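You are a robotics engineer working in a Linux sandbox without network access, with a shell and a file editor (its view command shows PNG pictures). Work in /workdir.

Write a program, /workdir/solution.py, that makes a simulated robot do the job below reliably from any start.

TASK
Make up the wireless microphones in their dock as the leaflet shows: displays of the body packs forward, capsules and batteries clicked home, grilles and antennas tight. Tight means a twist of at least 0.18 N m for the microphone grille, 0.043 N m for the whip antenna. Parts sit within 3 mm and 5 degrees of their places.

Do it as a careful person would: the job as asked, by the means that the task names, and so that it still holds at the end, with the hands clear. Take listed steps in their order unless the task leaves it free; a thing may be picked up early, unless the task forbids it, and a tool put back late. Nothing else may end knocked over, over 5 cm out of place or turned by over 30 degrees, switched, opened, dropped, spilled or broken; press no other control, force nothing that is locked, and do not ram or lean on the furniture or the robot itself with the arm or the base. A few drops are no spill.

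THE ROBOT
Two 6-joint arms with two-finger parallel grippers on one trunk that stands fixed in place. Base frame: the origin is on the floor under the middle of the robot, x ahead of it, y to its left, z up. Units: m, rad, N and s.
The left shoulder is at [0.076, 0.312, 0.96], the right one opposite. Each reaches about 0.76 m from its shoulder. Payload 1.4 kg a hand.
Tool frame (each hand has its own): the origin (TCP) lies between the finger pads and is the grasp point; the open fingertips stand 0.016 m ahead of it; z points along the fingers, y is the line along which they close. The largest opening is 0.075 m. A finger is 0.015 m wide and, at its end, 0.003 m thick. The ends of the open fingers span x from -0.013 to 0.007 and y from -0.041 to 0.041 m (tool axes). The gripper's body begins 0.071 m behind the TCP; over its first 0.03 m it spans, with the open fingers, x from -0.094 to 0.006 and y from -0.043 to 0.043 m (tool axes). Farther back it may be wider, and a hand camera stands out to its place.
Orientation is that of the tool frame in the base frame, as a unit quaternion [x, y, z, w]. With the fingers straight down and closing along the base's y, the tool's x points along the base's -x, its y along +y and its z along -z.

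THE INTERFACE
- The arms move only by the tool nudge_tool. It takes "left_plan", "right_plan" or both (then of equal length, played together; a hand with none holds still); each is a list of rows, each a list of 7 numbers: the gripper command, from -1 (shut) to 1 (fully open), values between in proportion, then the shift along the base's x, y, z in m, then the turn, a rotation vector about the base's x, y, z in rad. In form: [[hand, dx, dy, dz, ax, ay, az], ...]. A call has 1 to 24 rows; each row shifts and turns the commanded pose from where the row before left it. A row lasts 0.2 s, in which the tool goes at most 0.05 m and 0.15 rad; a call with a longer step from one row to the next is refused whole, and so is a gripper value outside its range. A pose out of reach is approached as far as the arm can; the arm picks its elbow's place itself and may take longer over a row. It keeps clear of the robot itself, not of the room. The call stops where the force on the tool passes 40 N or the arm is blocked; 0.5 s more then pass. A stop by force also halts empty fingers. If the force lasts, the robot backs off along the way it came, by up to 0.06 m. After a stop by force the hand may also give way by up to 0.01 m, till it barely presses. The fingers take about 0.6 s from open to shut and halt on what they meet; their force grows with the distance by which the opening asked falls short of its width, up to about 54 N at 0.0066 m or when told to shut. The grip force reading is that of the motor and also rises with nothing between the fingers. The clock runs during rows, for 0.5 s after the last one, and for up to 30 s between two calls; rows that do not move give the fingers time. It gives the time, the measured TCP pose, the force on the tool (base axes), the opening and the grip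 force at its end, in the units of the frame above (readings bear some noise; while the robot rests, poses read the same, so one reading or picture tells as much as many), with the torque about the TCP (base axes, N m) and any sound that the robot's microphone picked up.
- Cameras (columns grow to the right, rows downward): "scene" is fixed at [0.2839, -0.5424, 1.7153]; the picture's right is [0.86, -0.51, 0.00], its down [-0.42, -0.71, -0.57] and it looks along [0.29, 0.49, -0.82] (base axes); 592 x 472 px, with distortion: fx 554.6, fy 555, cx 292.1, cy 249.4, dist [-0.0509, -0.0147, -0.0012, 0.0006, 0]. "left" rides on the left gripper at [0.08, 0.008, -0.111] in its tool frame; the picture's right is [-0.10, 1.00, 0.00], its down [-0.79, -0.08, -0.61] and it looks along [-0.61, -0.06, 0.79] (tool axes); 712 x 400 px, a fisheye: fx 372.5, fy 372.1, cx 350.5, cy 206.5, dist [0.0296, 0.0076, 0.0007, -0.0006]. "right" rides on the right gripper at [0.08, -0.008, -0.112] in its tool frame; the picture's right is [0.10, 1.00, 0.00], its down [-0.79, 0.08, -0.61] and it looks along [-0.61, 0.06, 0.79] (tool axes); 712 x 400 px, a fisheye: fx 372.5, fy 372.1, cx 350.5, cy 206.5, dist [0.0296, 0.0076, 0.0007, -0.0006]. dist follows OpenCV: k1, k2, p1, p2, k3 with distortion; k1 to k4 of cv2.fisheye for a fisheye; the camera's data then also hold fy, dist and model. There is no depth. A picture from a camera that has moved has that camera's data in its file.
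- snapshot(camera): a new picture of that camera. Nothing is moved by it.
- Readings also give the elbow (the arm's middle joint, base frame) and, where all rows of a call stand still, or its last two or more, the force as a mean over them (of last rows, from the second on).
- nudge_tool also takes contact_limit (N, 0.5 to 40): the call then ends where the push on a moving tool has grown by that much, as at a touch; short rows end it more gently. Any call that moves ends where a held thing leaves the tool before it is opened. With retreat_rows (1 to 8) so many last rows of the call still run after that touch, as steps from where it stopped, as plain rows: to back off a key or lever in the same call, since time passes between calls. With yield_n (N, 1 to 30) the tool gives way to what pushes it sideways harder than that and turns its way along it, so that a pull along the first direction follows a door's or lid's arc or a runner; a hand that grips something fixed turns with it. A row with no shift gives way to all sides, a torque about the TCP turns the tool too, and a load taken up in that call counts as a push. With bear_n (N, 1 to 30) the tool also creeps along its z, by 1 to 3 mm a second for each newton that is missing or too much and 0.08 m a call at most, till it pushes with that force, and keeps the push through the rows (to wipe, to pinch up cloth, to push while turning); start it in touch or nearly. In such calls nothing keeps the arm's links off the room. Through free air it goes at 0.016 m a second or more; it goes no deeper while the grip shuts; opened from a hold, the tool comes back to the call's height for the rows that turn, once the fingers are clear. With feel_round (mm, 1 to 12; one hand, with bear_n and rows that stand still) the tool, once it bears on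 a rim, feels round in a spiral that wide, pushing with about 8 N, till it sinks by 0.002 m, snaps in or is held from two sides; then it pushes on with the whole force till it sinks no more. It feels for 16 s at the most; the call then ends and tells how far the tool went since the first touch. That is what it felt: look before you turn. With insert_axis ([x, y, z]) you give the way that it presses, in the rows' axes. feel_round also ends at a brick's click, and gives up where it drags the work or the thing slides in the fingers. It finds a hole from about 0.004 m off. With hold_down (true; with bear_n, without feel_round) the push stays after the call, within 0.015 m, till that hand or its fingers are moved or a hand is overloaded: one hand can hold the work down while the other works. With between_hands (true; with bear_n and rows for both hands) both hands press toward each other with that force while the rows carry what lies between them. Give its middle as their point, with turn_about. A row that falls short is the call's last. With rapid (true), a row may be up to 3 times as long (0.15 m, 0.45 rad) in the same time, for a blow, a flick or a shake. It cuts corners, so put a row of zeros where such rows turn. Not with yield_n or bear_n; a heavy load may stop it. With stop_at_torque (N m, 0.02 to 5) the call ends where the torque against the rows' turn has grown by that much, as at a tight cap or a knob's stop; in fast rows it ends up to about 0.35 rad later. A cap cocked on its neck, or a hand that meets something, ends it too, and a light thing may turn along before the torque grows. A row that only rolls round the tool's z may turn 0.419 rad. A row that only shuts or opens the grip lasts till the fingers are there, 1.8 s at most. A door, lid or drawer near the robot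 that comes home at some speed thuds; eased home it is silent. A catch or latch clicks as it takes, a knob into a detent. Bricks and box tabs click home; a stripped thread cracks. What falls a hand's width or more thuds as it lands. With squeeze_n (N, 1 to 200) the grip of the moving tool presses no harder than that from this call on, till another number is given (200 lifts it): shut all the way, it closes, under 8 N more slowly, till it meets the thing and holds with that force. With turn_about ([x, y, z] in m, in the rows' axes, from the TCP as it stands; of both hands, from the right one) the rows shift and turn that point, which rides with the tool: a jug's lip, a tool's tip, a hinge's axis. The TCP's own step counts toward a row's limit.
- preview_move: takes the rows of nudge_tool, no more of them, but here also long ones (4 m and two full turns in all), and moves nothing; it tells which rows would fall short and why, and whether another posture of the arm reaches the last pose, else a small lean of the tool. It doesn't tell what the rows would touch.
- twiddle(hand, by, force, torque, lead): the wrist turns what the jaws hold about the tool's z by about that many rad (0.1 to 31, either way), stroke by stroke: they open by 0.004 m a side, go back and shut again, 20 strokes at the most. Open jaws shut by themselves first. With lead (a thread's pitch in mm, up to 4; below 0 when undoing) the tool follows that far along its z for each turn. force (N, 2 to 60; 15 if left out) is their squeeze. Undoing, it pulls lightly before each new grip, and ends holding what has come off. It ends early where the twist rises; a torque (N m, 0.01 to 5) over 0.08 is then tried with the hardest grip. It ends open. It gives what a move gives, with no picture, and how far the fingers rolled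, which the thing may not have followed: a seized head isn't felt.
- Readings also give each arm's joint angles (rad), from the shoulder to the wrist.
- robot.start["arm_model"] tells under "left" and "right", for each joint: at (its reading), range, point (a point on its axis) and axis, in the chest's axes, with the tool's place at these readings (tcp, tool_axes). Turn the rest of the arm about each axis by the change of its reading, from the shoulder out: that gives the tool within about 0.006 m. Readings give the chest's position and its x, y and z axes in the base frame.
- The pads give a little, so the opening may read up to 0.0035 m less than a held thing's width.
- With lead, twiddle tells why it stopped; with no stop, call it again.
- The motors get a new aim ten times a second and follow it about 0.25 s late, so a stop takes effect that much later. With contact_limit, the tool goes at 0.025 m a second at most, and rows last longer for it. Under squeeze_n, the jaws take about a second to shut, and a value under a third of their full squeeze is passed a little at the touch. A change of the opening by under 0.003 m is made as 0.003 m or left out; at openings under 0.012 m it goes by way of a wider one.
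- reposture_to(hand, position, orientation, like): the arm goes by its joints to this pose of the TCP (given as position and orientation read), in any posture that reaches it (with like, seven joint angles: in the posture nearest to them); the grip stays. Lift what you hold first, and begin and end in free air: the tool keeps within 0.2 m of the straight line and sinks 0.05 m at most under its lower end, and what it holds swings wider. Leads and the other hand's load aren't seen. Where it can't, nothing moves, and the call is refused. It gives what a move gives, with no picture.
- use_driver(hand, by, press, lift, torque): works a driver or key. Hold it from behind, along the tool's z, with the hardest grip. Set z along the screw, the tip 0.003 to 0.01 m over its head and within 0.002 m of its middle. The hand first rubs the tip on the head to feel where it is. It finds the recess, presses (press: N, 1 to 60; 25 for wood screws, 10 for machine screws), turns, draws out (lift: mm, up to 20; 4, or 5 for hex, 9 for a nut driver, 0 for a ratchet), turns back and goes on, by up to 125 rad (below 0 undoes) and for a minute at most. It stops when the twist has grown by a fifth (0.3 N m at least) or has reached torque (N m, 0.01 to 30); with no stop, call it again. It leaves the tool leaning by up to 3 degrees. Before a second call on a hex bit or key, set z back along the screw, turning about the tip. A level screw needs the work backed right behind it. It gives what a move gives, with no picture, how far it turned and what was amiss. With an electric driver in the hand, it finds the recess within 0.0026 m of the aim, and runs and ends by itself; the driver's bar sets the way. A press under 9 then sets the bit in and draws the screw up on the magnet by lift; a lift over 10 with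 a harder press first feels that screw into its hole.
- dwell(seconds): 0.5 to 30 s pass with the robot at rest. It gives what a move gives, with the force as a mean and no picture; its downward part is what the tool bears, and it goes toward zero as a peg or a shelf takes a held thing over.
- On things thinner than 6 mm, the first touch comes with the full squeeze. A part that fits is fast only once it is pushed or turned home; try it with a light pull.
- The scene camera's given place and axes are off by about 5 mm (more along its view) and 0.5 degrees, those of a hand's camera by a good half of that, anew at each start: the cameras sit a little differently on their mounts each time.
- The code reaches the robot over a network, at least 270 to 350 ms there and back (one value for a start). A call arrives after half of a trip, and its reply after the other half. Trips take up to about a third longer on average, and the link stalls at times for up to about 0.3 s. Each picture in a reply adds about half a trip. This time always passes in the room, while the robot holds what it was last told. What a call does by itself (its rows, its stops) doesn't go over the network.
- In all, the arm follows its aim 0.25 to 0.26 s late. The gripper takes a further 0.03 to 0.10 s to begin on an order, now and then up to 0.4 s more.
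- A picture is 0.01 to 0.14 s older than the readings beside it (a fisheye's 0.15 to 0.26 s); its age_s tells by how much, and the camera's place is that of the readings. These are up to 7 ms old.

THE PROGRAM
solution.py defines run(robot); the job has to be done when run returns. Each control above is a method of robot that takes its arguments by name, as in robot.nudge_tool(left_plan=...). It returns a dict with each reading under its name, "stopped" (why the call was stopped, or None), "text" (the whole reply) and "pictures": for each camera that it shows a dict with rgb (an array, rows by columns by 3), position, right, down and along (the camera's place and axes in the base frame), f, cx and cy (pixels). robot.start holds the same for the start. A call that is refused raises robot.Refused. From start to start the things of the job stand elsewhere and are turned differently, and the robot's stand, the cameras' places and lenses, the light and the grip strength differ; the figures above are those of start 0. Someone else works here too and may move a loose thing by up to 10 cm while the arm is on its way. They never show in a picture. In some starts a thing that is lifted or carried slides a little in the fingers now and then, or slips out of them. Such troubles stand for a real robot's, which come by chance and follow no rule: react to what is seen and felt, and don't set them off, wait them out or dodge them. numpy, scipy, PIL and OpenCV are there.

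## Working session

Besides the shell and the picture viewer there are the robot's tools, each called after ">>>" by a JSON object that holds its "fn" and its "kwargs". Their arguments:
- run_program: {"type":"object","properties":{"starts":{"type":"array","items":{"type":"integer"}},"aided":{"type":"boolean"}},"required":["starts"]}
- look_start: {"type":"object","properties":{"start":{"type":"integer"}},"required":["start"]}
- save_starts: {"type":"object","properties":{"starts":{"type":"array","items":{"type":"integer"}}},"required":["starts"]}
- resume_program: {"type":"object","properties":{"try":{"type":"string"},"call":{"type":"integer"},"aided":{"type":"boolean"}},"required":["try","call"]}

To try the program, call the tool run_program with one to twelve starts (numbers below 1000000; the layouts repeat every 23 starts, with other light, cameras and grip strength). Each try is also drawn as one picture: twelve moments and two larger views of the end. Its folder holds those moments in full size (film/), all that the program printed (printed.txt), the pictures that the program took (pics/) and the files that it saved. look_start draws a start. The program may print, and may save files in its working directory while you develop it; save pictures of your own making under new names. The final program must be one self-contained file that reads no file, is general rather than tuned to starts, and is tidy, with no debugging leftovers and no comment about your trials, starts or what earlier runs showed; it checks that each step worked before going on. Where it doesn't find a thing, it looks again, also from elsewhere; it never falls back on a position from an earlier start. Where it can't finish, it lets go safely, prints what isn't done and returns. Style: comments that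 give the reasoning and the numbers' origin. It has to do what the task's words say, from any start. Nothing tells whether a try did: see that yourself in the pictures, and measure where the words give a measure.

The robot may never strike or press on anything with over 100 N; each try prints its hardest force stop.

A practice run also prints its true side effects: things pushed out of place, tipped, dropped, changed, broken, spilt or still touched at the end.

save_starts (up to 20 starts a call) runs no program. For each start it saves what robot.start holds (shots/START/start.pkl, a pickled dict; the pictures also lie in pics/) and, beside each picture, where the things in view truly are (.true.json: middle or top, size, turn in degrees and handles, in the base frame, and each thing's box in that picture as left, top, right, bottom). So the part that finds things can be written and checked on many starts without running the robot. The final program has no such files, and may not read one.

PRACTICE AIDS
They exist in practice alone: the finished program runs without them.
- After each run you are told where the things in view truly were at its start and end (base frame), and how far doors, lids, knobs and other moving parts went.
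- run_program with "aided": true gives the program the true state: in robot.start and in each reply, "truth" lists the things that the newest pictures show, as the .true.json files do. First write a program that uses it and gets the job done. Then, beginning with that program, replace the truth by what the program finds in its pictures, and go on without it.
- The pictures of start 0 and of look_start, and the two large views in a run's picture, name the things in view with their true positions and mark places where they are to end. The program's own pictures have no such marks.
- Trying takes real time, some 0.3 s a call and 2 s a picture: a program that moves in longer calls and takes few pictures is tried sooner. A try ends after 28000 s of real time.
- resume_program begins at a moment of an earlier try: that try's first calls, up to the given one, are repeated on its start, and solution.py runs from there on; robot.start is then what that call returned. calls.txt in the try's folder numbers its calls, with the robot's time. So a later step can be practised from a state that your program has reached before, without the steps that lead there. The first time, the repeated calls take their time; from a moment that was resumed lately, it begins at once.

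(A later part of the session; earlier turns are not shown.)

```bash
cd /workdir && cat > /tmp/e.py <<'E'
from ed import *
edit('src/e_sight.py',('''        The `share` of its edges found so far has to be clearly beaten. Gives that share afterwards.
''','''        Its present pose, with that `share` of its edges found, has to be clearly beaten. Gives the share afterwards.
'''),('''            trials.append(fit_alone(view, shape, poses[best], spread_of(1.0, 2.5), screens))
''','''            T, length, agreed = fit_alone(view, shape, poses[best], spread_of(1.0, 2.5), screens)
            trials.append((T, length, agreed, agreed + canvas.outlined(shape, T, T[None])[0]))
'''),('''        T, length, agreed = max(trials, key=lambda trial: trial[2] * np.sqrt(trial[1]))
''','''        T, length, agreed, merit = max(trials, key=lambda trial: trial[3] * np.sqrt(trial[1]))
'''),('''        if length < 8 or agreed < max(share + 0.18, 0.45):
''','''        if length < 8 or agreed < 0.45 or merit < share + canvas.outlined(shape, thing.T, thing.T[None])[0] + 0.35:
'''),("""'%.2f -> %.2f' % (share, agreed),""","""'%.2f -> %.2f (%.2f)' % (share, agreed, merit - share - canvas.outlined(shape, thing.T, thing.T[None])[0]),"""))
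edit('src/g_skills.py',('SLIDE_IN_HAND = spread_of((7, 0, 7), (0, 12, 0))','SLIDE_IN_HAND = spread_of((4, 0, 4), (0, 8, 0))'),
('''        for scale, least, enough in ((1, 40, 0.5),) if thing.parent is arm.partner else ((1, 8, 0.65), (2.3, 8, 0.45)):
            if not thing.loose and length > least and share < enough:
                share = self.world.retrace(arm, thing, scale * thing.slide, share)
''','''        least, enough = (40, 0.5) if thing.parent is arm.partner else (8, 0.7)
        if not thing.loose and length > least and share < enough:
            share = self.world.retrace(arm, thing, share)
'''))
E
export OPENBLAS_NUM_THREADS=1 PYTHONPATH=$PYTHONPATH:dev; python3 /tmp/e.py
cat > dev/t53.py <<'E'
# synthetic slides: the plain fit (with its retry) and then retrace as in the source; what error is left?
from t51 import *
import re
SL=spread_of((4,0,4),(0,8,0))
src=open('dev/t52.py').read(); exec(src[src.index('def re2'):src.index('for f,i,nm in')])
r2=np.random.default_rng(int(sys.argv[1])); n=0
for k in r2.permutation(len(held))[:130]:
    f,i,nm=held[k]; view,shape,T,tool,scr=case(f,i)
    d=spread_of((1.5,0,1.5),(0,5,0))*r2.normal(size=6); s=r2.uniform(0,.03); d[:3]+=-tool[2,:3]*[1,0,1]*s
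    _,l0,a0=fit_alone(view,shape,T,spread_of(.3,.3),scr)
    if a0<.45 or l0<10: continue
    n+=1; T0=tool@inverse(small_move(d))@inverse(tool)@T
    est=Estimate(); P=Frame(est,None,tool,np.zeros(6)); F=Frame(est,P,inverse(tool)@T0,np.zeros(6),shape); F.loosen(1.5*IN_HAND,np.zeros(3)); C=Frame(est,None,view.T,np.zeros(6))
    _,l,a=fit_edges(view,C,[F],scr)
    if a[0]<.6 and l[0]>15: est.x[:]=0; F.loosen(2.5*IN_HAND,np.zeros(3)); _,l,a=fit_edges(view,C,[F],scr)
    if a[0]<.45: est.x[:]=0
    B,l,a=F.T,l[0],a[0]; msg='plain %.0f/%.2f'%(l,a)
    if a<.7 and l>8:
        trials,c=re2(view,shape,B,tool,scr); trials=[t[:3]+(t[2]+c.outlined(shape,t[0],t[0][None])[0],) for t in trials]
        B2,l2,a2,m=max(trials,key=lambda t:t[3]*np.sqrt(t[1])); gain=m-a-c.outlined(shape,B,B[None])[0]
        msg+=' re %.0f/%.2f gain %.2f e%.0f'%(l2,a2,gain,err(shape,B2,T)[0])
        if a2>.45 and gain>.35: B=B2; msg+=' ACC'
    e=err(shape,B,T)
    if e[0]>3.5: print(nm[:7],'slide %.0f err %.0f/%.0f'%(s*1e3,*e),msg)
print('n',n)
E
(python3 dev/t53.py 0 > /tmp/a0 &  python3 dev/t53.py 1 > /tmp/a1; wait); sort /tmp/a0 /tmp/a1 | tr -s ' ' | paste - -
```

```text
antenna slide 0 err 4/5 plain 67/0.90	antenna slide 11 err 8/1 plain 80/0.71
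antenna slide 11 err 8/3 plain 79/0.71	antenna slide 13 err 8/1 plain 80/0.71
antenna slide 14 err 8/3 plain 44/0.70	antenna slide 14 err 9/8 plain 81/0.77
antenna slide 7 err 8/0 plain 84/0.73	battery slide 1 err 5/14 plain 119/0.70
battery slide 12 err 5/10 plain 135/0.69 re 103/0.95 gain 0.31 e1	battery slide 7 err 8/4 plain 104/0.81
beige p slide 11 err 7/13 plain 227/0.55 re 246/0.59 gain 0.06 e5	beige p slide 13 err 13/4 plain 191/0.34 re 207/0.55 gain 0.33 e4
beige p slide 17 err 9/8 plain 233/0.55 re 238/0.66 gain 0.17 e1	beige p slide 18 err 9/10 plain 281/0.53 re 270/0.55 gain 0.07 e6
black p slide 11 err 6/1 plain 249/0.64 re 249/0.77 gain 0.24 e1	black p slide 13 err 8/2 plain 129/0.88
black p slide 18 err 15/3 plain 130/0.90	black p slide 19 err 4/0 plain 184/0.62 re 161/0.86 gain 0.41 e4 ACC
black p slide 23 err 21/1 plain 100/0.71	black p slide 6 err 8/12 plain 259/0.63 re 247/0.59 gain 0.09 e9
blue ri slide 14 err 4/2 plain 92/0.20 re 101/0.86 gain 1.33 e4 ACC	blue ri slide 16 err 4/2 plain 76/0.47 re 69/0.72 gain 0.65 e4 ACC
blue ri slide 18 err 15/9 plain 78/0.37 re 21/0.67 gain 0.33 e16	blue ri slide 25 err 33/10 plain 57/0.49 re 73/0.73 gain 0.33 e0
blue ri slide 28 err 34/3 plain 43/0.74	capsule slide 0 err 4/8 plain 67/0.70
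capsule slide 11 err 4/1 plain 49/0.83	capsule slide 17 err 4/3 plain 33/0.57 re 41/0.84 gain 0.53 e4 ACC
capsule slide 18 err 11/2 plain 65/0.68 re 73/0.68 gain 0.07 e3	capsule slide 21 err 19/2 plain 35/0.56 re 46/0.81 gain 0.34 e1
capsule slide 28 err 6/16 plain 107/0.37 re 88/0.64 gain 0.64 e6 ACC	capsule slide 7 err 7/2 plain 69/0.43 re 72/0.48 gain 0.27 e0
grille slide 7 err 6/5 plain 104/0.65 re 100/0.70 gain 0.14 e0	handle slide 1 err 4/1 plain 134/0.89
handle slide 12 err 10/1 plain 86/0.73	handle slide 12 err 12/2 plain 110/0.76
handle slide 12 err 13/3 plain 100/0.79	handle slide 12 err 5/4 plain 77/0.71
handle slide 13 err 13/2 plain 101/0.80	handle slide 13 err 13/2 plain 99/0.70
handle slide 14 err 10/5 plain 99/0.76	handle slide 14 err 12/2 plain 107/0.73
handle slide 14 err 9/8 plain 89/0.67 re 99/0.88 gain 0.36 e9 ACC	handle slide 15 err 14/6 plain 83/0.68 re 107/0.71 gain 0.05 e2
handle slide 17 err 11/10 plain 82/0.68 re 90/0.85 gain 0.18 e5	handle slide 17 err 20/3 plain 105/0.68 re 113/0.85 gain 0.27 e3
handle slide 19 err 4/3 plain 93/0.79	handle slide 20 err 20/1 plain 102/0.74
handle slide 21 err 20/1 plain 80/0.68 re 103/0.76 gain 0.22 e2	handle slide 21 err 8/3 plain 80/0.59 re 80/0.89 gain 0.45 e8 ACC
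handle slide 23 err 10/4 plain 146/0.57 re 112/0.62 gain 0.10 e13	handle slide 23 err 8/7 plain 95/0.60 re 98/0.80 gain 0.39 e8 ACC
handle slide 24 err 4/1 plain 81/0.47 re 74/0.83 gain 0.52 e4 ACC	handle slide 25 err 15/7 plain 105/0.62 re 97/0.80 gain 0.25 e2
handle slide 26 err 24/0 plain 77/0.74	handle slide 26 err 6/2 plain 91/0.49 re 87/0.79 gain 0.47 e6 ACC
handle slide 27 err 9/4 plain 79/0.61 re 96/0.80 gain 0.40 e9 ACC	handle slide 28 err 29/3 plain 98/0.76
handle slide 29 err 29/3 plain 87/0.63 re 82/0.74 gain 0.17 e31	handle slide 30 err 7/5 plain 95/0.56 re 96/0.86 gain 0.52 e7 ACC
handle slide 4 err 10/2 plain 98/0.62 re 86/0.77 gain 0.22 e2	n 127
n 130	red rin slide 16 err 5/16 plain 46/0.61 re 73/0.85 gain 0.61 e5 ACC
red rin slide 18 err 20/1 plain 42/0.73	red rin slide 23 err 22/4 plain 73/0.55 re 78/0.55 gain 0.24 e2
red rin slide 24 err 24/2 plain 46/0.81	red rin slide 27 err 32/1 plain 32/0.76
red rin slide 8 err 11/6 plain 39/0.78	
```

```bash
cd /workdir && cat > dev/t54.py <<'E'
# false alarms of retrace on real held looks
from t51 import *
SL=spread_of((4,0,4),(0,8,0))
src=open('dev/t52.py').read(); exec(src[src.index('def re2'):src.index('for f,i,nm in')])
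n=0; t0=time.time()
for f,i,nm in held[int(sys.argv[1])::3]:
    if time.time()-t0>540: break
    view,shape,T,tool,scr=case(f,i)
    _,l,a=fit_alone(view,shape,T,spread_of(.3,.3),scr)
    if a<.3 or l<8: continue
    n+=1
    trials,c=re2(view,shape,T,tool,scr); trials=[t[:3]+(t[2]+c.outlined(shape,t[0],t[0][None])[0],) for t in trials]
    B,l2,a2,m=max(trials,key=lambda t:t[3]*np.sqrt(t[1])); gain=m-a-c.outlined(shape,T,T[None])[0]; e=err(shape,B,T)
    if gain>.12 and e[0]>3: print(f[14:17],f[-7:-4],nm[:7],'%.0f/%.2f->%.0f/%.2f gain %.2f e%.0f/%.0f'%(l,a,l2,a2,gain,*e))
print('n',n)
E
export OPENBLAS_NUM_THREADS=1 PYTHONPATH=$PYTHONPATH:dev;(python3 dev/t54.py 0 > /tmp/a0 &  python3 dev/t54.py 1 > /tmp/a1; wait); sort /tmp/a0 /tmp/a1 | tr -s ' ' | paste - -
```

```text
116 037 handle 87/0.72->93/0.80 gain 0.17 e8/4	117 218 antenna 54/0.64->62/0.84 gain 0.38 e5/16
117 220 antenna 61/0.70->69/0.91 gain 0.45 e4/1	118 017 handle 84/0.77->96/0.84 gain 0.15 e5/1
118 019 handle 86/0.76->90/0.86 gain 0.16 e5/1	119 044 handle 97/0.69->101/0.79 gain 0.16 e6/7
124 097 capsule 56/0.61->79/0.72 gain 0.16 e6/17	126 060 blue ri 78/0.54->62/0.69 gain 0.20 e30/5
128 037 handle 97/0.80->97/0.89 gain 0.15 e10/8	n 300
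n 301	
```

```bash
cd /workdir && export OPENBLAS_NUM_THREADS=1 PYTHONPATH=$PYTHONPATH:dev; cat dev/ovs.py | head -12; grep -n "look 21[6-9]\|look 22[0-4]" runs/054_start117*/dbg.txt; python3 dev/ovs.py 054_start117 3 0.8 450,150,1000,700 217 218 220
```

```text
import sys,glob,cv2,numpy as np
# ovs.py RUN cols scale crop|- idx...
d=sorted(glob.glob(f'runs/{sys.argv[1]}*'))[-1]; cols=int(sys.argv[2]); sc=float(sys.argv[3]); ims=[]
for k in sys.argv[5:]:
    im=cv2.imread(f'{d}/ov/{int(k):03d}.jpg')
    if sys.argv[4]!='-': x0,y0,x1,y1=[2*int(v) for v in sys.argv[4].split(',')]; im=im[y0:y1,x0:x1]
    im=cv2.resize(im,None,fx=sc/2,fy=sc/2,interpolation=cv2.INTER_AREA); cv2.putText(im,k,(3,15),0,.6,(0,255,255),2); ims.append(im)
while len(ims)%cols: ims.append(0*ims[0])
cv2.imwrite('view/a.png',np.vstack([np.hstack(ims[i:i+cols]) for i in range(0,len(ims),cols)]))
611:   look 216 [1317] right 0.4s poor:blue ring 27/0.57 
612:   look 217 [1322] left 0.4s  
613:   look 218 [1323] right 0.4s poor:blue ring 29/0.51 
615:   look 219 [1327] left 0.2s  
616:   look 220 [1328] right 0.5s poor:blue ring 26/0.50 
617:   look 221 [1331] left 0.2s  
618:   look 222 [1332] right 0.6s poor:blue ring 26/0.40 
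621:   look 223 [1337] right 0.5s poor:grille 8/0.55 
622:   look 224 [1341] left 0.3s  
```

View /workdir/view/a.png

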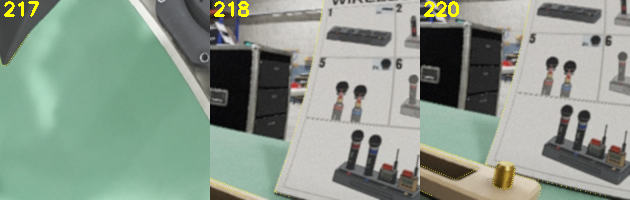

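```bash
cd /workdir && export OPENBLAS_NUM_THREADS=1 PYTHONPATH=$PYTHONPATH:dev; python3 dev/ovs.py 054_start117 2 1.6 200,20,520,380 218 220
```

```text
(no output)
```

View /workdir/view/a.png

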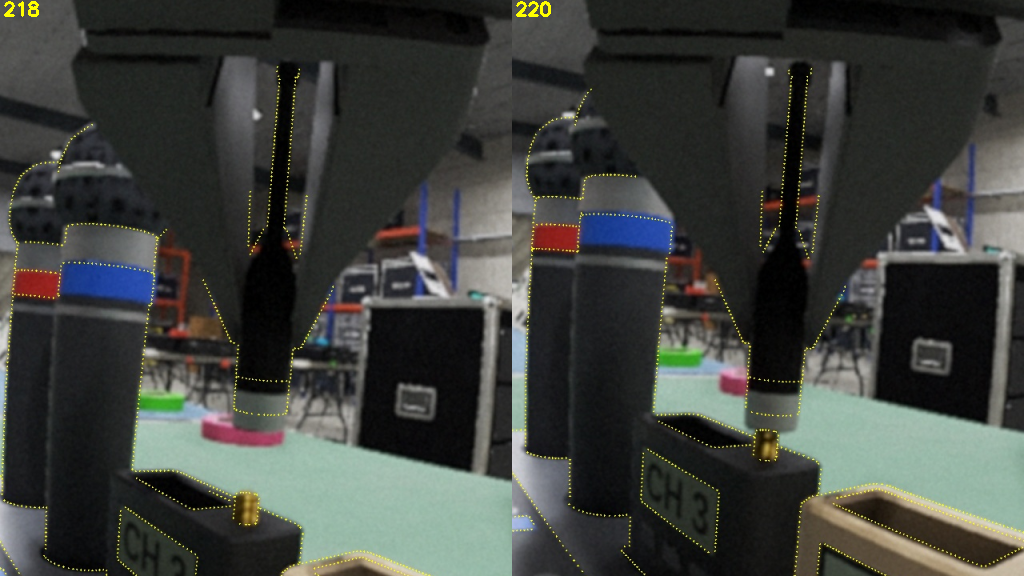

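```bash
cd /workdir && export OPENBLAS_NUM_THREADS=1 PYTHONPATH=$PYTHONPATH:dev; cat > /tmp/e.py <<'E'
from ed import *
edit('src/e_sight.py',('thing.T[None])[0] + 0.35:','thing.T[None])[0] + 0.25:'))
edit('src/g_skills.py',('''        least, enough = (40, 0.5) if thing.parent is arm.partner else (8, 0.7)
''','''        least, enough = {arm: (8, 0.85), arm.partner: (40, 0.5)}.get(thing.parent, (8, 0.65))
'''),('''        # What the other hand holds shows smaller, so it takes more to doubt its place.
''','''        # Most edges still fit a thing that has slid along itself. In the other hand it shows too small for fine doubts.
'''))
E
python3 /tmp/e.py; cat src/e_world.py | sed -n 125,193p; cat src/f_plan.py
```

```text
        outs, ins = ([[q] + path for path in self.ways_out(arm, q)[:2] + [[]]] for q in (start, goal))
        for margin, attempts in ((0.025, 6), (0.02, 30), (0.008, 30)):
            for out, back in product(outs, ins):
                middle = self.link(arm, np.array([out[-1], back[-1]]), margin, attempts)
                if middle:
                    return out[1:] + middle + back[-2::-1]
        return None

    def distances(self):
        """How far each cell of the table is from each thing."""
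        return {t: t.shape.distance(place(inverse(t.T), CELLS + 0.008 * UP)) for t in self.things}

    def blind_spot(self):
        """The middle of the widest patch of table that the present search has not accounted for, or None."""
        unknown = ~self.searched & (reach_to(CELLS) < 0.75) & inside(CELLS[self.bare][:, :2], CELLS[..., :2], 0.01)
        unknown &= np.min(list(self.distances().values()), 0) > 0.015
        width = cv2.distanceTransform(unknown.astype(np.uint8), cv2.DIST_L2, 5)
        spot = CELLS.reshape(-1, 3)[np.argmax(np.minimum(width, 3) - reach_to(CELLS))]
        self.searched |= np.linalg.norm(CELLS - spot, axis=-1) < 0.06
        return spot if unknown.any() else None

    def places(self, thing):
        """Poses in which a thing could be put down: the roomiest spot in each tile of the table, turned all ways."""
        shape, apart = thing.shape, self.distances()
        table = (self.bare | (apart.pop(thing) < 0.015)).astype(np.uint8)
        free = np.min([(cv2.distanceTransform(table, cv2.DIST_L2, 5) - 1) * CELL, *apart.values()], 0)
        worth = np.where((reach_to(CELLS) < 0.62) & (CELLS[..., 0] > 0.24) & (np.abs(CELLS[..., 1]) < 0.6), free, 0)
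        poses = []
        for _ in range(24):
            spot = CELLS.reshape(-1, 3)[np.argmax(np.minimum(worth, shape.radius + 0.03) - 0.01 * np.abs(CELLS[..., 1]))]
            worth[np.linalg.norm(CELLS - spot, axis=-1) < 0.1] = 0
            for rest in RESTS.get(shape, [UPRIGHT]):
                headings = np.arange(0, 1 if shape in ROUND and rest is UPRIGHT else 360, 20) * DEG
                turned = resting(shape, rest, spot, headings)
                column, row = np.rint((place(turned, shape.skin) - CELLS[0, 0]) / CELL).astype(int).T[:2]
                poses += list(turned[free[row, column].min(0) > 0.012])
        return poses

    def viewpoints(self, arm, points, cost, busy=()):
        """Postures from which the arm's camera sees all the points, the cheapest first.

        `cost` rates (azimuth of the camera from the points, its elevation, its distance); `busy` lists
        postures that the other arm is going to take meanwhile.
        """
        azimuth, elevation, distance, aside, roll = (a.ravel() for a in np.meshgrid(
            np.arange(0, 360, 15) * DEG, np.array([5, 20, 35, 50, 65, 80]) * DEG, (0.13, 0.16, 0.2, 0.25, 0.31, 0.4),
            np.array([-25, 0, 25]) * DEG, np.array([-80, -40, 0, 40, 80]) * DEG))
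        # The fingers fill the picture's lower half, so the points are put 14 degrees above its middle.
        cameras = (shift(np.mean(points, 0)) @ leaning(azimuth + np.pi, np.pi / 2 - elevation) @ shift(0, 0, -distance)
                   @ rot_z(np.pi / 2 + roll) @ rot_y(aside) @ rot_x(-14 * DEG))
        q = arm.joints(cameras @ inverse(arm.camera.local))
        total = cost(azimuth, elevation, distance) + strain(q) + 0.5 * np.abs(aside)
        order = np.argsort(total)[:min(np.isfinite(total).sum(), 600)]
        centres, radii = arm.partner.balls()
        others = arm.partner.bodies() + [(t.shape, t.T) for t in self.things]
        batches = [order[k:k + 30] for k in range(0, len(order), 30)]
        # First those from which a strip on either side of the points shows as well.
        for strip, batch in product((0.015, 0), batches):
            for theirs in (arm.partner.q, *busy):
                batch = batch[self.room(arm, q[batch], arm.width, partner=(theirs, WIDEST)) > 0.02] if len(batch) else batch
            for k in batch:
                view, across = View(arm.lens, cameras[k]), strip * unit(np.cross(UP, points[0] - cameras[k, :3, 3]))
                spots = np.vstack([points - across, points, points + across])
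                pixels, away = view.project(spots), np.linalg.norm(spots - view.eye, axis=1)
                depth = render(view.eye, unit(spots - view.eye), others + arm.bodies(cameras[k] @ inverse(arm.camera.local)))[0]
                sight = view.eye + np.linspace(0, 1, 30)[:, None, None] * (points - view.eye)
                if (view.shows(pixels, 25).all() and (depth > away - 0.035).all()
                        and (np.linalg.norm(sight[:, :, None] - centres, axis=-1) > radii).all()):
                    yield q[k]


# ----------------------------------------------------------------------------
# Choosing grasps. A part goes to its seat in one grasp if some grasp fits both
# where it lies and where it belongs; else it is put down on the way, turned or
# nearer the other arm, and taken anew.
# ----------------------------------------------------------------------------
# Right by the robot's shelf the hand has to lean backward, and 37 degrees is as far as the table lets it.
TILTS = np.r_[-165:0:15, 0:30:10, 30:80:5, 80:130:10, 135:181:15, -127, -53, -37, 127] * DEG
APPROACH_GAP, RELEASE_GAP = 16 * MM, 8 * MM  # opening beyond the part's width
BACK_OFF = 60 * MM
NO = np.inf


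class Grasps:
    """Tool poses in a part's frame, each with the width of the part there and a cost."""

    def __init__(self, rows):
        self.T, self.width, self.cost = (np.array(column) for column in zip(*rows))


def family(azimuths, width, heights, contacts, turn=UPRIGHT):
    """Grasps, in degrees and mm, whose jaws close square to the part's length while the tool tilts from it by any of TILTS.

    A height is (how far up the part, cost); a contact is (x, z, cost), the spot on the pads that takes it.
    A `turn` of the whole family makes the jaws close on the part's ends instead.
    """
    return [(shift(0, 0, height * MM) @ turn @ leaning(azimuth * DEG, tilt) @ shift(-x * MM, 0, -z * MM), width * MM, dear + shallow)
            for azimuth in azimuths for height, dear in heights for x, z, shallow in contacts for tilt in TILTS]


def grasps_of(*families):
    return Grasps([row for arguments in families for row in family(*arguments)])


DEEP, SHALLOW, TIP, VERY_TIP = (0, 2, 0.0), (1.5, 8, 0.3), (2, 11.5, 0.7), (2.5, 13.3, 1.2)
PACK_GRASPS = grasps_of(((90, 270), 64, ((62, 0.3), (72, 0.5)), (DEEP, SHALLOW)),
                        ((0, 180), 32, ((58, 0.0), (70, 0.1)), (DEEP,)))
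RING_GRASPS = grasps_of(((0,), 35, ((6.5, 0), (8, 0.3), (9.5, 0.8)), (TIP,)))
GRASPS = {
    HANDLE: grasps_of(((0,), 33, ((75, 0.1), (95, 0.0), (115, 0.3)), (DEEP, SHALLOW))),
    RED_RING: RING_GRASPS, BLUE_RING: RING_GRASPS,
    CAPSULE: grasps_of(((0,), 20, ((15, 0), (18, 0.3), (21, 1.0)), (DEEP, SHALLOW, TIP)),
                       ((0, 180), 26, ((13, 0.5),), (TIP,), rot_z(np.pi / 2) @ rot_x(np.pi / 2))),
    GRILLE: grasps_of(((0,), 47, ((31, 0),), (DEEP, SHALLOW))),
    BLACK_PACK: PACK_GRASPS, BEIGE_PACK: PACK_GRASPS,
    ANTENNA: grasps_of(((0,), 12.8, ((22, 0), (28, 0.2)), (DEEP, SHALLOW, TIP, VERY_TIP))),
    BATTERY: grasps_of(((90, 270), 36, ((31, 0), (52, 0)), (SHALLOW, TIP, VERY_TIP)),
                       ((0, 180), 14, ((52, 0),), (SHALLOW,)),
                       ((0, 180), 61.6, ((30.8, 0.5),), (TIP, VERY_TIP, (4, 15, 2.0)), rot_x(np.pi / 2))),
}

# Shut fingers press with the front edge of their tips; these poses hover 4 mm over a part's top.
FINGER_EDGE, PRESS_HOVER = np.array([6.5, 0, 16.5]) * MM, 4 * MM
PRESSES = {shape: grasps_of((azimuths, 0, (((shape.size[2] + PRESS_HOVER) / MM, 0),), ((*FINGER_EDGE[::2] / MM, 0),)))
           for shape, azimuths in ((CAPSULE, (0,)), (BATTERY, range(0, 180, 15)))}


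def alike(shape, T):
    """The poses that can't be told from T, as far as jaws that close level can use them."""
    if shape is BATTERY:
        return T @ rot_z(np.array([0, np.pi]))
    if shape not in ROUND:
        return T[None]
    if abs(T[2, 2]) > 0.9:
        return T @ rot_z(np.arange(0, 360, 10) * DEG)
    poses = T @ rot_z(np.arctan2(T[2, 1], T[2, 0]) + np.array([0, np.pi]))
    return np.concatenate([poses, poses @ upside_down(shape)]) if shape in RINGS else poses


def strain(q):
    """The cost of a posture: joints near their ends, an elbow nearly straight, a wrist bent far sideways."""
    room = joint_room(q)
    cost = 2.5 * np.exp(-np.maximum(room, 0) / 0.12) + 0.8 * np.exp(-np.maximum(q[..., 2] - ELBOW_BEND, 0) / 0.3)
    return np.where((room > 0.05) & (q[..., 2] > ELBOW_BEND + 0.12), cost + 0.35 * q[..., 4] ** 2, NO)


def toll_for(thing, T):
    """The cost of putting a thing down in a pose. A battery that stands on its end tips easily."""
    return 1.2 + 2.5 * (thing.shape is BATTERY and T[2, 2] > 0.9)


def hardest_push(side, q, point):
    """The robot calls its arm blocked when a wrist joint gives way by 0.45 rad, which takes 4.5 N m."""
    return 4.2 / np.maximum(np.abs(levers(side, q, point)[..., 3:]).max(-1), 0.01)


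class Station:
    """A pose of a part with the cost of each arm, equivalent pose and grasp there.

    Reach is cheap to reckon and done at once; room is looked at only when a plan wants the station.
    The hand has to be able to back off, to `lift` the part and to open by `gap`; with `swing`, to turn
    it clockwise by so many steps of 10 degrees; with `pushing`, it should be able to bear down hard.
    `skews` are the angles, seen from above, by which the jaws may be out of square with the part.
    """

    def __init__(self, world, thing, T, lift=0.03, gap=APPROACH_GAP, grasps=None, toll=0.0, swing=0, pushing=False, skews=(0,)):
        self.world, self.thing, self.T, self.lift, self.gap, self.swing = world, thing, T, lift, gap, swing
        self.grasps, self.checked, self.skewed = grasps or GRASPS[thing.shape], False, any(skews)
        middle, poses = shift(place(T, thing.shape.centre)), alike(thing.shape, T)
        self.poses = np.concatenate([middle @ rot_z(skew) @ inverse(middle) @ poses for skew in skews[:len(skews) if len(poses) < 5 else 1]])
        self.opening = np.minimum(self.grasps.width + gap, WIDEST)
        tools = self.poses[:, None] @ self.grasps.T
        # The jaws have to close level and come from above or from the side.
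        usable = (np.abs(tools[..., 2, 1]) < 0.3) & (tools[..., 2, 2] < 0.2)
        self.cost = np.full((2,) + usable.shape, NO)

        def reach_cost(arm, tools):
            q = arm.joints(self.stops(tools))
            weak = np.maximum(28 - hardest_push(arm.side, q[0], FINGER_EDGE), 0) if pushing else 0
            return strain(q).max(0) + toll + 0.3 * weak

        for arm, cost in zip(world.arms, self.cost):
            cost[usable] = in_batches(partial(reach_cost, arm), 1000, tools[usable])

    def stops(self, tools):
        """These tool poses as they are, backed off, lifted, and half backed off."""
        return np.array([tools, tools @ shift(0, 0, -BACK_OFF), shift(0, 0, self.lift) @ tools, tools @ shift(0, 0, -BACK_OFF / 2)])

    def room(self, arm, stop, v, g):
        return self.world.room(arm, arm.joints(self.stops(self.poses[v] @ self.grasps.T[g])[stop]), self.opening[g], low=True,
                               instead={self.thing: None if stop == 2 else self.T}, partner=(arm.partner.home, WIDEST))

    def check(self):
        if self.checked:
            return self
        for arm, cost in zip(self.world.arms, self.cost):
            for stop, weight in enumerate((3, 2, 1, 0)):
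                room = in_batches(partial(self.room, arm, stop), 200, *np.nonzero(cost < NO))
                cost[cost < NO] += np.where(room > 0.5 * MM, weight * np.exp(-np.abs(room) / (3.5 * MM)), NO)
        self.cost = np.max([np.roll(self.cost, steps, 1) for steps in range(self.swing + 1)], 0)
        self.checked = True
        return self

    def best(self):
        return self.cost.min(1)

    def pose_for(self, a, g):
        return self.poses[self.cost[a, :, g].argmin()]


def plan_legs(start, goal, stops):
    """The cheapest chain of (arm index, grasp index, from, to) between two stations, or None."""
    start.check()
    goal.check()
    grasp_cost = start.grasps.cost
    while True:
        via = np.array([stop.best() for stop in stops]).reshape((len(stops),) + start.best().shape)
        # holding[n][arm, grasp]: the cost of having the part in that grasp after putting it down n times
        holding, came = [start.best() + grasp_cost], []
        for _ in range(3 if stops else 0):
            arriving = (holding[-1] + via).reshape(len(stops), -1)
            leaving = arriving.min(1)[:, None, None] + via + grasp_cost
            came.append((leaving.argmin(0), arriving.argmin(1)))
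            holding.append(leaving.min(0))
        totals = np.array(holding) + goal.best()
        if not np.isfinite(totals.min()):
            return None
        n, a, g = np.unravel_index(totals.argmin(), totals.shape)
        legs, to = [], goal
        for stop_for, grasp_for in reversed(came[:n]):
            s = stop_for[a, g]
            legs.insert(0, (a, g, stops[s], to))
            to, (a, g) = stops[s], np.unravel_index(grasp_for[s], via.shape[1:])
        legs.insert(0, (a, g, start, to))
        unchecked = [leg[3] for leg in legs if not leg[3].checked]
        if not unchecked:
            return legs
        for stop in unchecked:
            stop.check()


# Screwing. Straight down, the hands reach hardly any seat, so a hand takes the part from the side and
# swings round it, stroke by stroke.
SWING_STEP = 5 * DEG
SWING_GAP = 12 * MM
TURNING = {GRILLE: GRASPS[GRILLE], ANTENNA: grasps_of(((0,), 12.8, ((22, 0),), (DEEP, SHALLOW)))}


def widest_swing(world, arm, thing, leant):
    """The best (cost, grasp, lowest heading, highest heading, heading to come and go by). Wide swings need few strokes.

    The hand has to be able to go along when the part gives way by `leant`.
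    """
    grasps = TURNING[thing.shape]
    tools = thing.T @ rot_z(np.arange(0, 2 * np.pi - 1e-6, SWING_STEP))[:, None] @ grasps.T
    q = arm.joints(np.array([tools, tools @ shift(0, 0, -BACK_OFF)]))
    cost = np.where((tools[..., 2, 2] < 0.2) & (tools[..., 2, 0] < 0.1), strain(q) + grasps.cost, NO)
    cost[0, joint_room(arm.joints(leant @ tools)) < 0.03] = NO
    room = in_batches(lambda q: world.room(arm, q, grasps.width[0] + SWING_GAP, partner=(arm.partner.home, WIDEST)), 200, q[cost < NO])
    cost[cost < NO] += np.where(room > 2.5 * MM, 2 * np.exp(-np.abs(room) / (5 * MM)), NO)
    at, away = cost
    best, worst, entry = (NO,), at, away
    for steps in range(1, 21):
        worst, entry = np.maximum(worst, np.roll(at, -steps, 0)), np.minimum(entry, np.roll(away, -steps, 0))
        total = worst + 0.3 * entry + 30 / steps
        k, g = np.unravel_index(total.argmin(), total.shape)
        if steps >= 5 and total[k, g] < best[0]:
            door = np.roll(away[:, g], -k)[:steps + 1].argmin()
            best = (total[k, g], g, *((k + np.array([0, steps, door])) * SWING_STEP))
    return best
```

```bash
cd /workdir && export OPENBLAS_NUM_THREADS=1 PYTHONPATH=$PYTHONPATH:dev; cat > /tmp/e.py <<'E'
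from ed import *
edit('src/h_fitting.py',('''    def relax(self, arm):
        """Stop pushing, and stay."""
        arm.follow([arm.q], free=False)
        arm.allow_for_strain()

''',''))
between('src/g_skills.py','    def put_down(self','    def set_aside(self','''    def relax(self, arm):
        """Stop pushing, and stay."""
        arm.follow([arm.q], free=False)
        arm.allow_for_strain()

    def lower(self, arm, tool):
        """Lower the tool to a pose, unless the held thing meets the table before."""
        self.creep(arm, lambda height: shift(0, 0, height) @ tool, -MM, 0)
        self.relax(arm)

    def leave_on_table(self, arm, T):
        thing = arm.load
        thing.rest_on(None, shift(*(thing.T - T)[:2, 3], 0) @ T, RESTING)
        thing.shake(2)
        thing.fell = True
        self.let_go(arm, APPROACH_GAP / 2)
        self.confirm(arm, thing)

    def put_down(self, arm, T, drop):
        """Set the held thing on the table; where the fingers would touch first, let it go `drop` above."""
        self.carry_to(arm, shift(0, 0, 0.03) @ T)
        self.lower(arm, self.tool_for(arm, shift(0, 0, drop) @ T))
        self.leave_on_table(arm, T)

    def put_back(self, arm, T):
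        """Set a thing that has just been lifted from the pose T straight down again."""
        above = place(arm.load.T, arm.load.shape.skin)[:, 2].min() - TABLE_Z
        self.lower(arm, shift(0, 0, -max(above, 0)) @ arm.T)
        self.leave_on_table(arm, T)

''')
edit('src/g_skills.py',('''            arm.go(tools[cost.argmin()])
''','''            self.lower(arm, tools[cost.argmin()])
'''),('''        """Take a thing from its station in grasp number g, and lift it."""''','''        """Take a thing from its station in grasp number g, and lift it. Gives how far it slid in the fingers."""'''),
('''        arm.go(shift(0, 0, start.lift) @ T)
        self.check_load(arm)
''','''        arm.go(shift(0, 0, start.lift) @ T)
        self.check_load(arm)
        return np.linalg.norm((thing.local @ grasp)[:3, 3] - miss[:3])
'''),('''        for _ in range(12):
            self.clear_up(seat.base.root)''','''        for step in range(14):
            self.clear_up(seat.base.root)'''),
('''            self.pick(arms[a], thing, start, g)
''','''            on_table = thing.parent is None
            if self.pick(arms[a], thing, start, g) > 12 * MM and on_table and step < 6:
                self.put_back(arms[a], start.T)  # held by its very end, it would soon drop
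'''))
edit('src/b_shapes.py',("GRILLE: [lying(17, 0.2)], BLACK_PACK: FALLEN_PACK, BEIGE_PACK: FALLEN_PACK,\n         BATTERY: [upside_down(BATTERY), lying(18.1)], **dict.fromkeys(RINGS, [lying(17.7)])}",
"GRILLE: [lying(17, 0.2), upside_down(GRILLE)],\n         BATTERY: [upside_down(BATTERY), lying(18.1)], BLACK_PACK: FALLEN_PACK, BEIGE_PACK: FALLEN_PACK,\n         **dict.fromkeys(RINGS, [lying(17.7)])}"))
edit('src/e_world.py',('''        poses = []
        for _ in range(24):''','''        # A grille that has fallen on its head can only be righted by way of its side.
        rests, poses = RESTS.get(shape, [UPRIGHT]) + FALLS[GRILLE][:shape is GRILLE and thing.fell], []
        for _ in range(24):'''),('            for rest in RESTS.get(shape, [UPRIGHT]):\n','            for rest in rests:\n'))
edit('src/f_plan.py',('''A battery that stands on its end tips easily."""
    return 1.2 + 2.5 * (thing.shape is BATTERY and T[2, 2] > 0.9)''','''A battery on its end tips easily, and a grille on its side rolls."""
    return 1.2 + 2.5 * (thing.shape is (BATTERY if T[2, 2] > 0.9 else GRILLE))'''))
E
python3 /tmp/e.py; cat dev/t48.py; python3 dev/t48.py gri 054 | cut -c1-260 | head -30
```

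```text
# stroke statistics: t48.py RUN.. ; per attempt: light (gauge/end) | firm strokes gauge/end, * = truly tight during that stroke
import sys,re,glob
import numpy as np
for run in sys.argv[2:]:
  for d in sorted(glob.glob(f'runs/{run}*')):
    line=None; prev=None
    for l in open(d+'/dbg.txt'):
        if l.startswith('=='): name=l[3:10]
        if l.startswith('   strokes'):
            line and print(line); line=(d[-3:]+' '+name+':') if sys.argv[1] in name else None; prev=None
        m=re.search(r'stroke sq (\d+).*twist (\S+) end (\S+)',l)
        if m and line:
            y=[int(v) for v in re.findall(r' y(-?\d+) ',l)]; rel=y[0]-y[1] if len(y)>1 else None
            adv=None if prev is None or rel is None else (prev-rel+60)%360-60; prev=rel
            if m[2]!='0.00' or int(m[1])>20: line+=' %s%d/%d%s'%('' if int(m[1])>20 else 'L',round(float(m[2])*100),round(float(m[3])*100),'?' if adv is None else '*' if adv<25 else '+' if adv<75 else '')
    line and print(line)
116 CH1 gri: L10/5+ L9/5 12/9 13/12 10/9 12/71 41/90* 101/43*
116 CH2 gri: L8/8+ L6/7+
116 CH2 gri: L3/7? L2/9+ 6/11 12/12 12/17 13/54 87/37* 42/52*
117 CH1 gri: L3/4+ L10/5+ 15/13 13/12 13/10 47/49+ 61/53*
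117 CH2 gri: L5/4+ L5/5 8/7 6/5 8/4 12/50 53/54* 51/54*
118 CH1 gri: L4/8+ L9/8+ 8/4 7/7 10/8 9/45 56/58* 56/28*
118 CH2 gri: L5/7 L3/8+ 9/9 7/12 6/7 0/7 9/5 18/53+ 64/51* 46/47*
119 CH1 gri: L7/4 L5/2+ 5/6 7/1 -1/2 6/7 3/5
119 CH1 gri: L5/4? L7/6*
119 CH1 gri: L9/4? L2/3* 17/44* 9/58* 5/58* 12/59* 10/60* 20/65* 16/67* 18/98* 28/63* 33/85*
119 CH1 gri: L3/6? L9/6* 46/49* 42/87*
119 CH2 gri: L5/6+ L8/5+ -2/-4 0/5 6/4 4/0 106/29+ 77/36*
121 CH1 gri: L7/1 L8/5 16/4 15/7 9/8 39/54+ 59/65*
121 CH2 gri: L6/6+ L6/2 6/9 4/11 9/17 40/35+ 19/36* 32/18* 31/22* 37/26*
123 CH1 gri: L5/5? L4/6? 12/15? 6/13? 38/4? 49/1?
124 CH1 gri: L4/5 L6/3 14/9 12/10 12/23 49/42* 62/69*
125 CH1 gri: L8/2 L5/3 14/11 10/10 12/13 47/14* 50/23*
125 CH2 gri: L7/11+ L6/7+ 14/14 17/16 14/12 14/15 29/44* 43/59* 60/56*
126 CH1 gri: L6/6+ L5/9+ 15/2 17/9 11/13 41/21* 53/22*
126 CH2 gri: L4/2+ L9/4 1/8 10/8 10/37 48/27* 20/52* -1/61* -6/58* 11/56* 9/56* 13/54*
126 CH2 gri: L9/8? L5/5* 27/66* 44/14* 60/39*
128 CH1 gri: L6/5 L5/5+ 1/4 0/8 7/7 27/-7+ 52/64* 49/58*
128 CH2 gri: L5/4 L7/3+ 6/10 11/5 8/10 11/49 50/13* 26/21* 94/43*
```

```bash
cd /workdir && export OPENBLAS_NUM_THREADS=1 PYTHONPATH=$PYTHONPATH:dev; python3 dev/t48.py ant 054 | cut -c1-230 | head -30
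```

```text
116 CH3 ant: L4/7 L7/9 11/21+ 28/24* 18/14*
116 CH4 ant: L6/3 L7/2 10/13+ 17/14* 19/18*
117 CH3 ant: L8/-1 L4/4 5/5 31/17+ 28/24*
117 CH4 ant: L6/6 L6/6 6/35+ 30/31* 35/25*
118 CH3 ant: L4/6 L2/3 5/3 29/25* 27/26*
118 CH4 ant: L5/2 L5/0 1/7 28/23* 34/19*
119 CH3 ant: L7/0 L3/1 4/8 27/29+ 31/30*
119 CH4 ant: L3/6 L5/3 6/28+ 18/30* 24/31*
121 CH3 ant: L5/6 L5/5 7/6 26/30+ 28/32*
121 CH4 ant: L6/9 L7/6 10/40+ 21/33* 24/32*
123 CH3 ant: L4/4? L6/7? 8/6? 10/32? 27/34? 18/36?
123 CH4 ant: L10/4? L8/5? 9/21? 22/12? 25/21?
125 CH3 ant: L5/2 L8/8 7/29 19/17* 20/29*
125 CH4 ant: L4/7 L4/9 9/9 9/10+ 23/4* 24/6*
126 CH3 ant: L6/6 L6/3 15/36+ 30/33*
126 CH4 ant: L6/5 L8/8 0/29+ 28/33* 32/30*
128 CH3 ant: L7/7 L4/4 7/34+ 9/31* 9/29* 9/29* 3/20* 9/28* 7/28* 22/33* 11/33* 7/29*
128 CH3 ant: L5/14? L13/11* 18/33* 25/22*
128 CH4 ant: L6/4 L7/9 8/18+ 31/19* 34/22*
```

```bash
cd /workdir && export OPENBLAS_NUM_THREADS=1 PYTHONPATH=$PYTHONPATH:dev; cat > /tmp/e.py <<'E'
from ed import *
between('src/h_fitting.py','    def stroke(self','        if leaning_on:','''    def twist(self):
        """The torque that the arm reads about the part's axis."""
        arm = self.arm
        return (arm.torque + np.cross(arm.T[:3, 3] - place(arm.T @ inverse(self.grasp), (0, 0, self.grasp[2, 3])), arm.force))[2]

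    def stroke(self, squeeze, gauged=True, force=None):
        """Gives the twists read on the way and at its end. The squeeze limits them: the pads slip first.

        With a `force`, the hand leans on the part meanwhile.
        """
        arm, twists = self.arm, []
        self.swing_to(self.high)
        self.hands.grip(arm, self.thing, self.width, squeeze)
        leaning_on = {} if force is None else self.lean_on(force)
        for heading in [self.gauge] * gauged + [self.low]:
            if self.heading > heading:
                self.swing_to(heading, speed=0.8, free=False, rest=1 + gauged, **leaning_on)
                twists.append(self.twist())
        print('   stroke sq %.0f' % squeeze, force, 'twist %.2f end %.2f' % (twists[0] * gauged, twists[-1]), 'give', self.give[:2] * 1e3, 'miss', gap(arm.T, arm.tool(arm.goal)) * 1e3, tr(self.hands.world, self.thing, self.thing.parent, self.thing.parent.parent))  # DEV
''')
edit('src/h_fitting.py',('        return twist\n','        return np.array(twists)\n'))
edit('src/i_job.py',('then turn it hard till two strokes have read the twist that it needs.','then turn it hard till the twist that it needs has been read three times.'),
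('''        friction = np.clip(np.mean([strokes.stroke(light) for _ in range(2)]), 0.02, 0.1)''','''        friction = np.clip(np.mean([strokes.stroke(light) for _ in range(2)]), 0.04, 0.1)'''),
('while tight < 2 and','while tight < 3 and'),('if tight < 2:','if tight < 3:'),
('''            tight += strokes.stroke(firm, force=force) - friction > wanted and seat.turned > THREAD''','''            tight += np.sum(strokes.stroke(firm, force=force) - friction > wanted) * (seat.turned > THREAD)'''))
E
python3 /tmp/e.py; python3 dev/log.py 054 | cut -c1-200 | grep -v "^ *$" | head -70
```

```text
054  thedo@0 1hand@81 2hand@145 1redr@207 2blue@288 1caps@362
```

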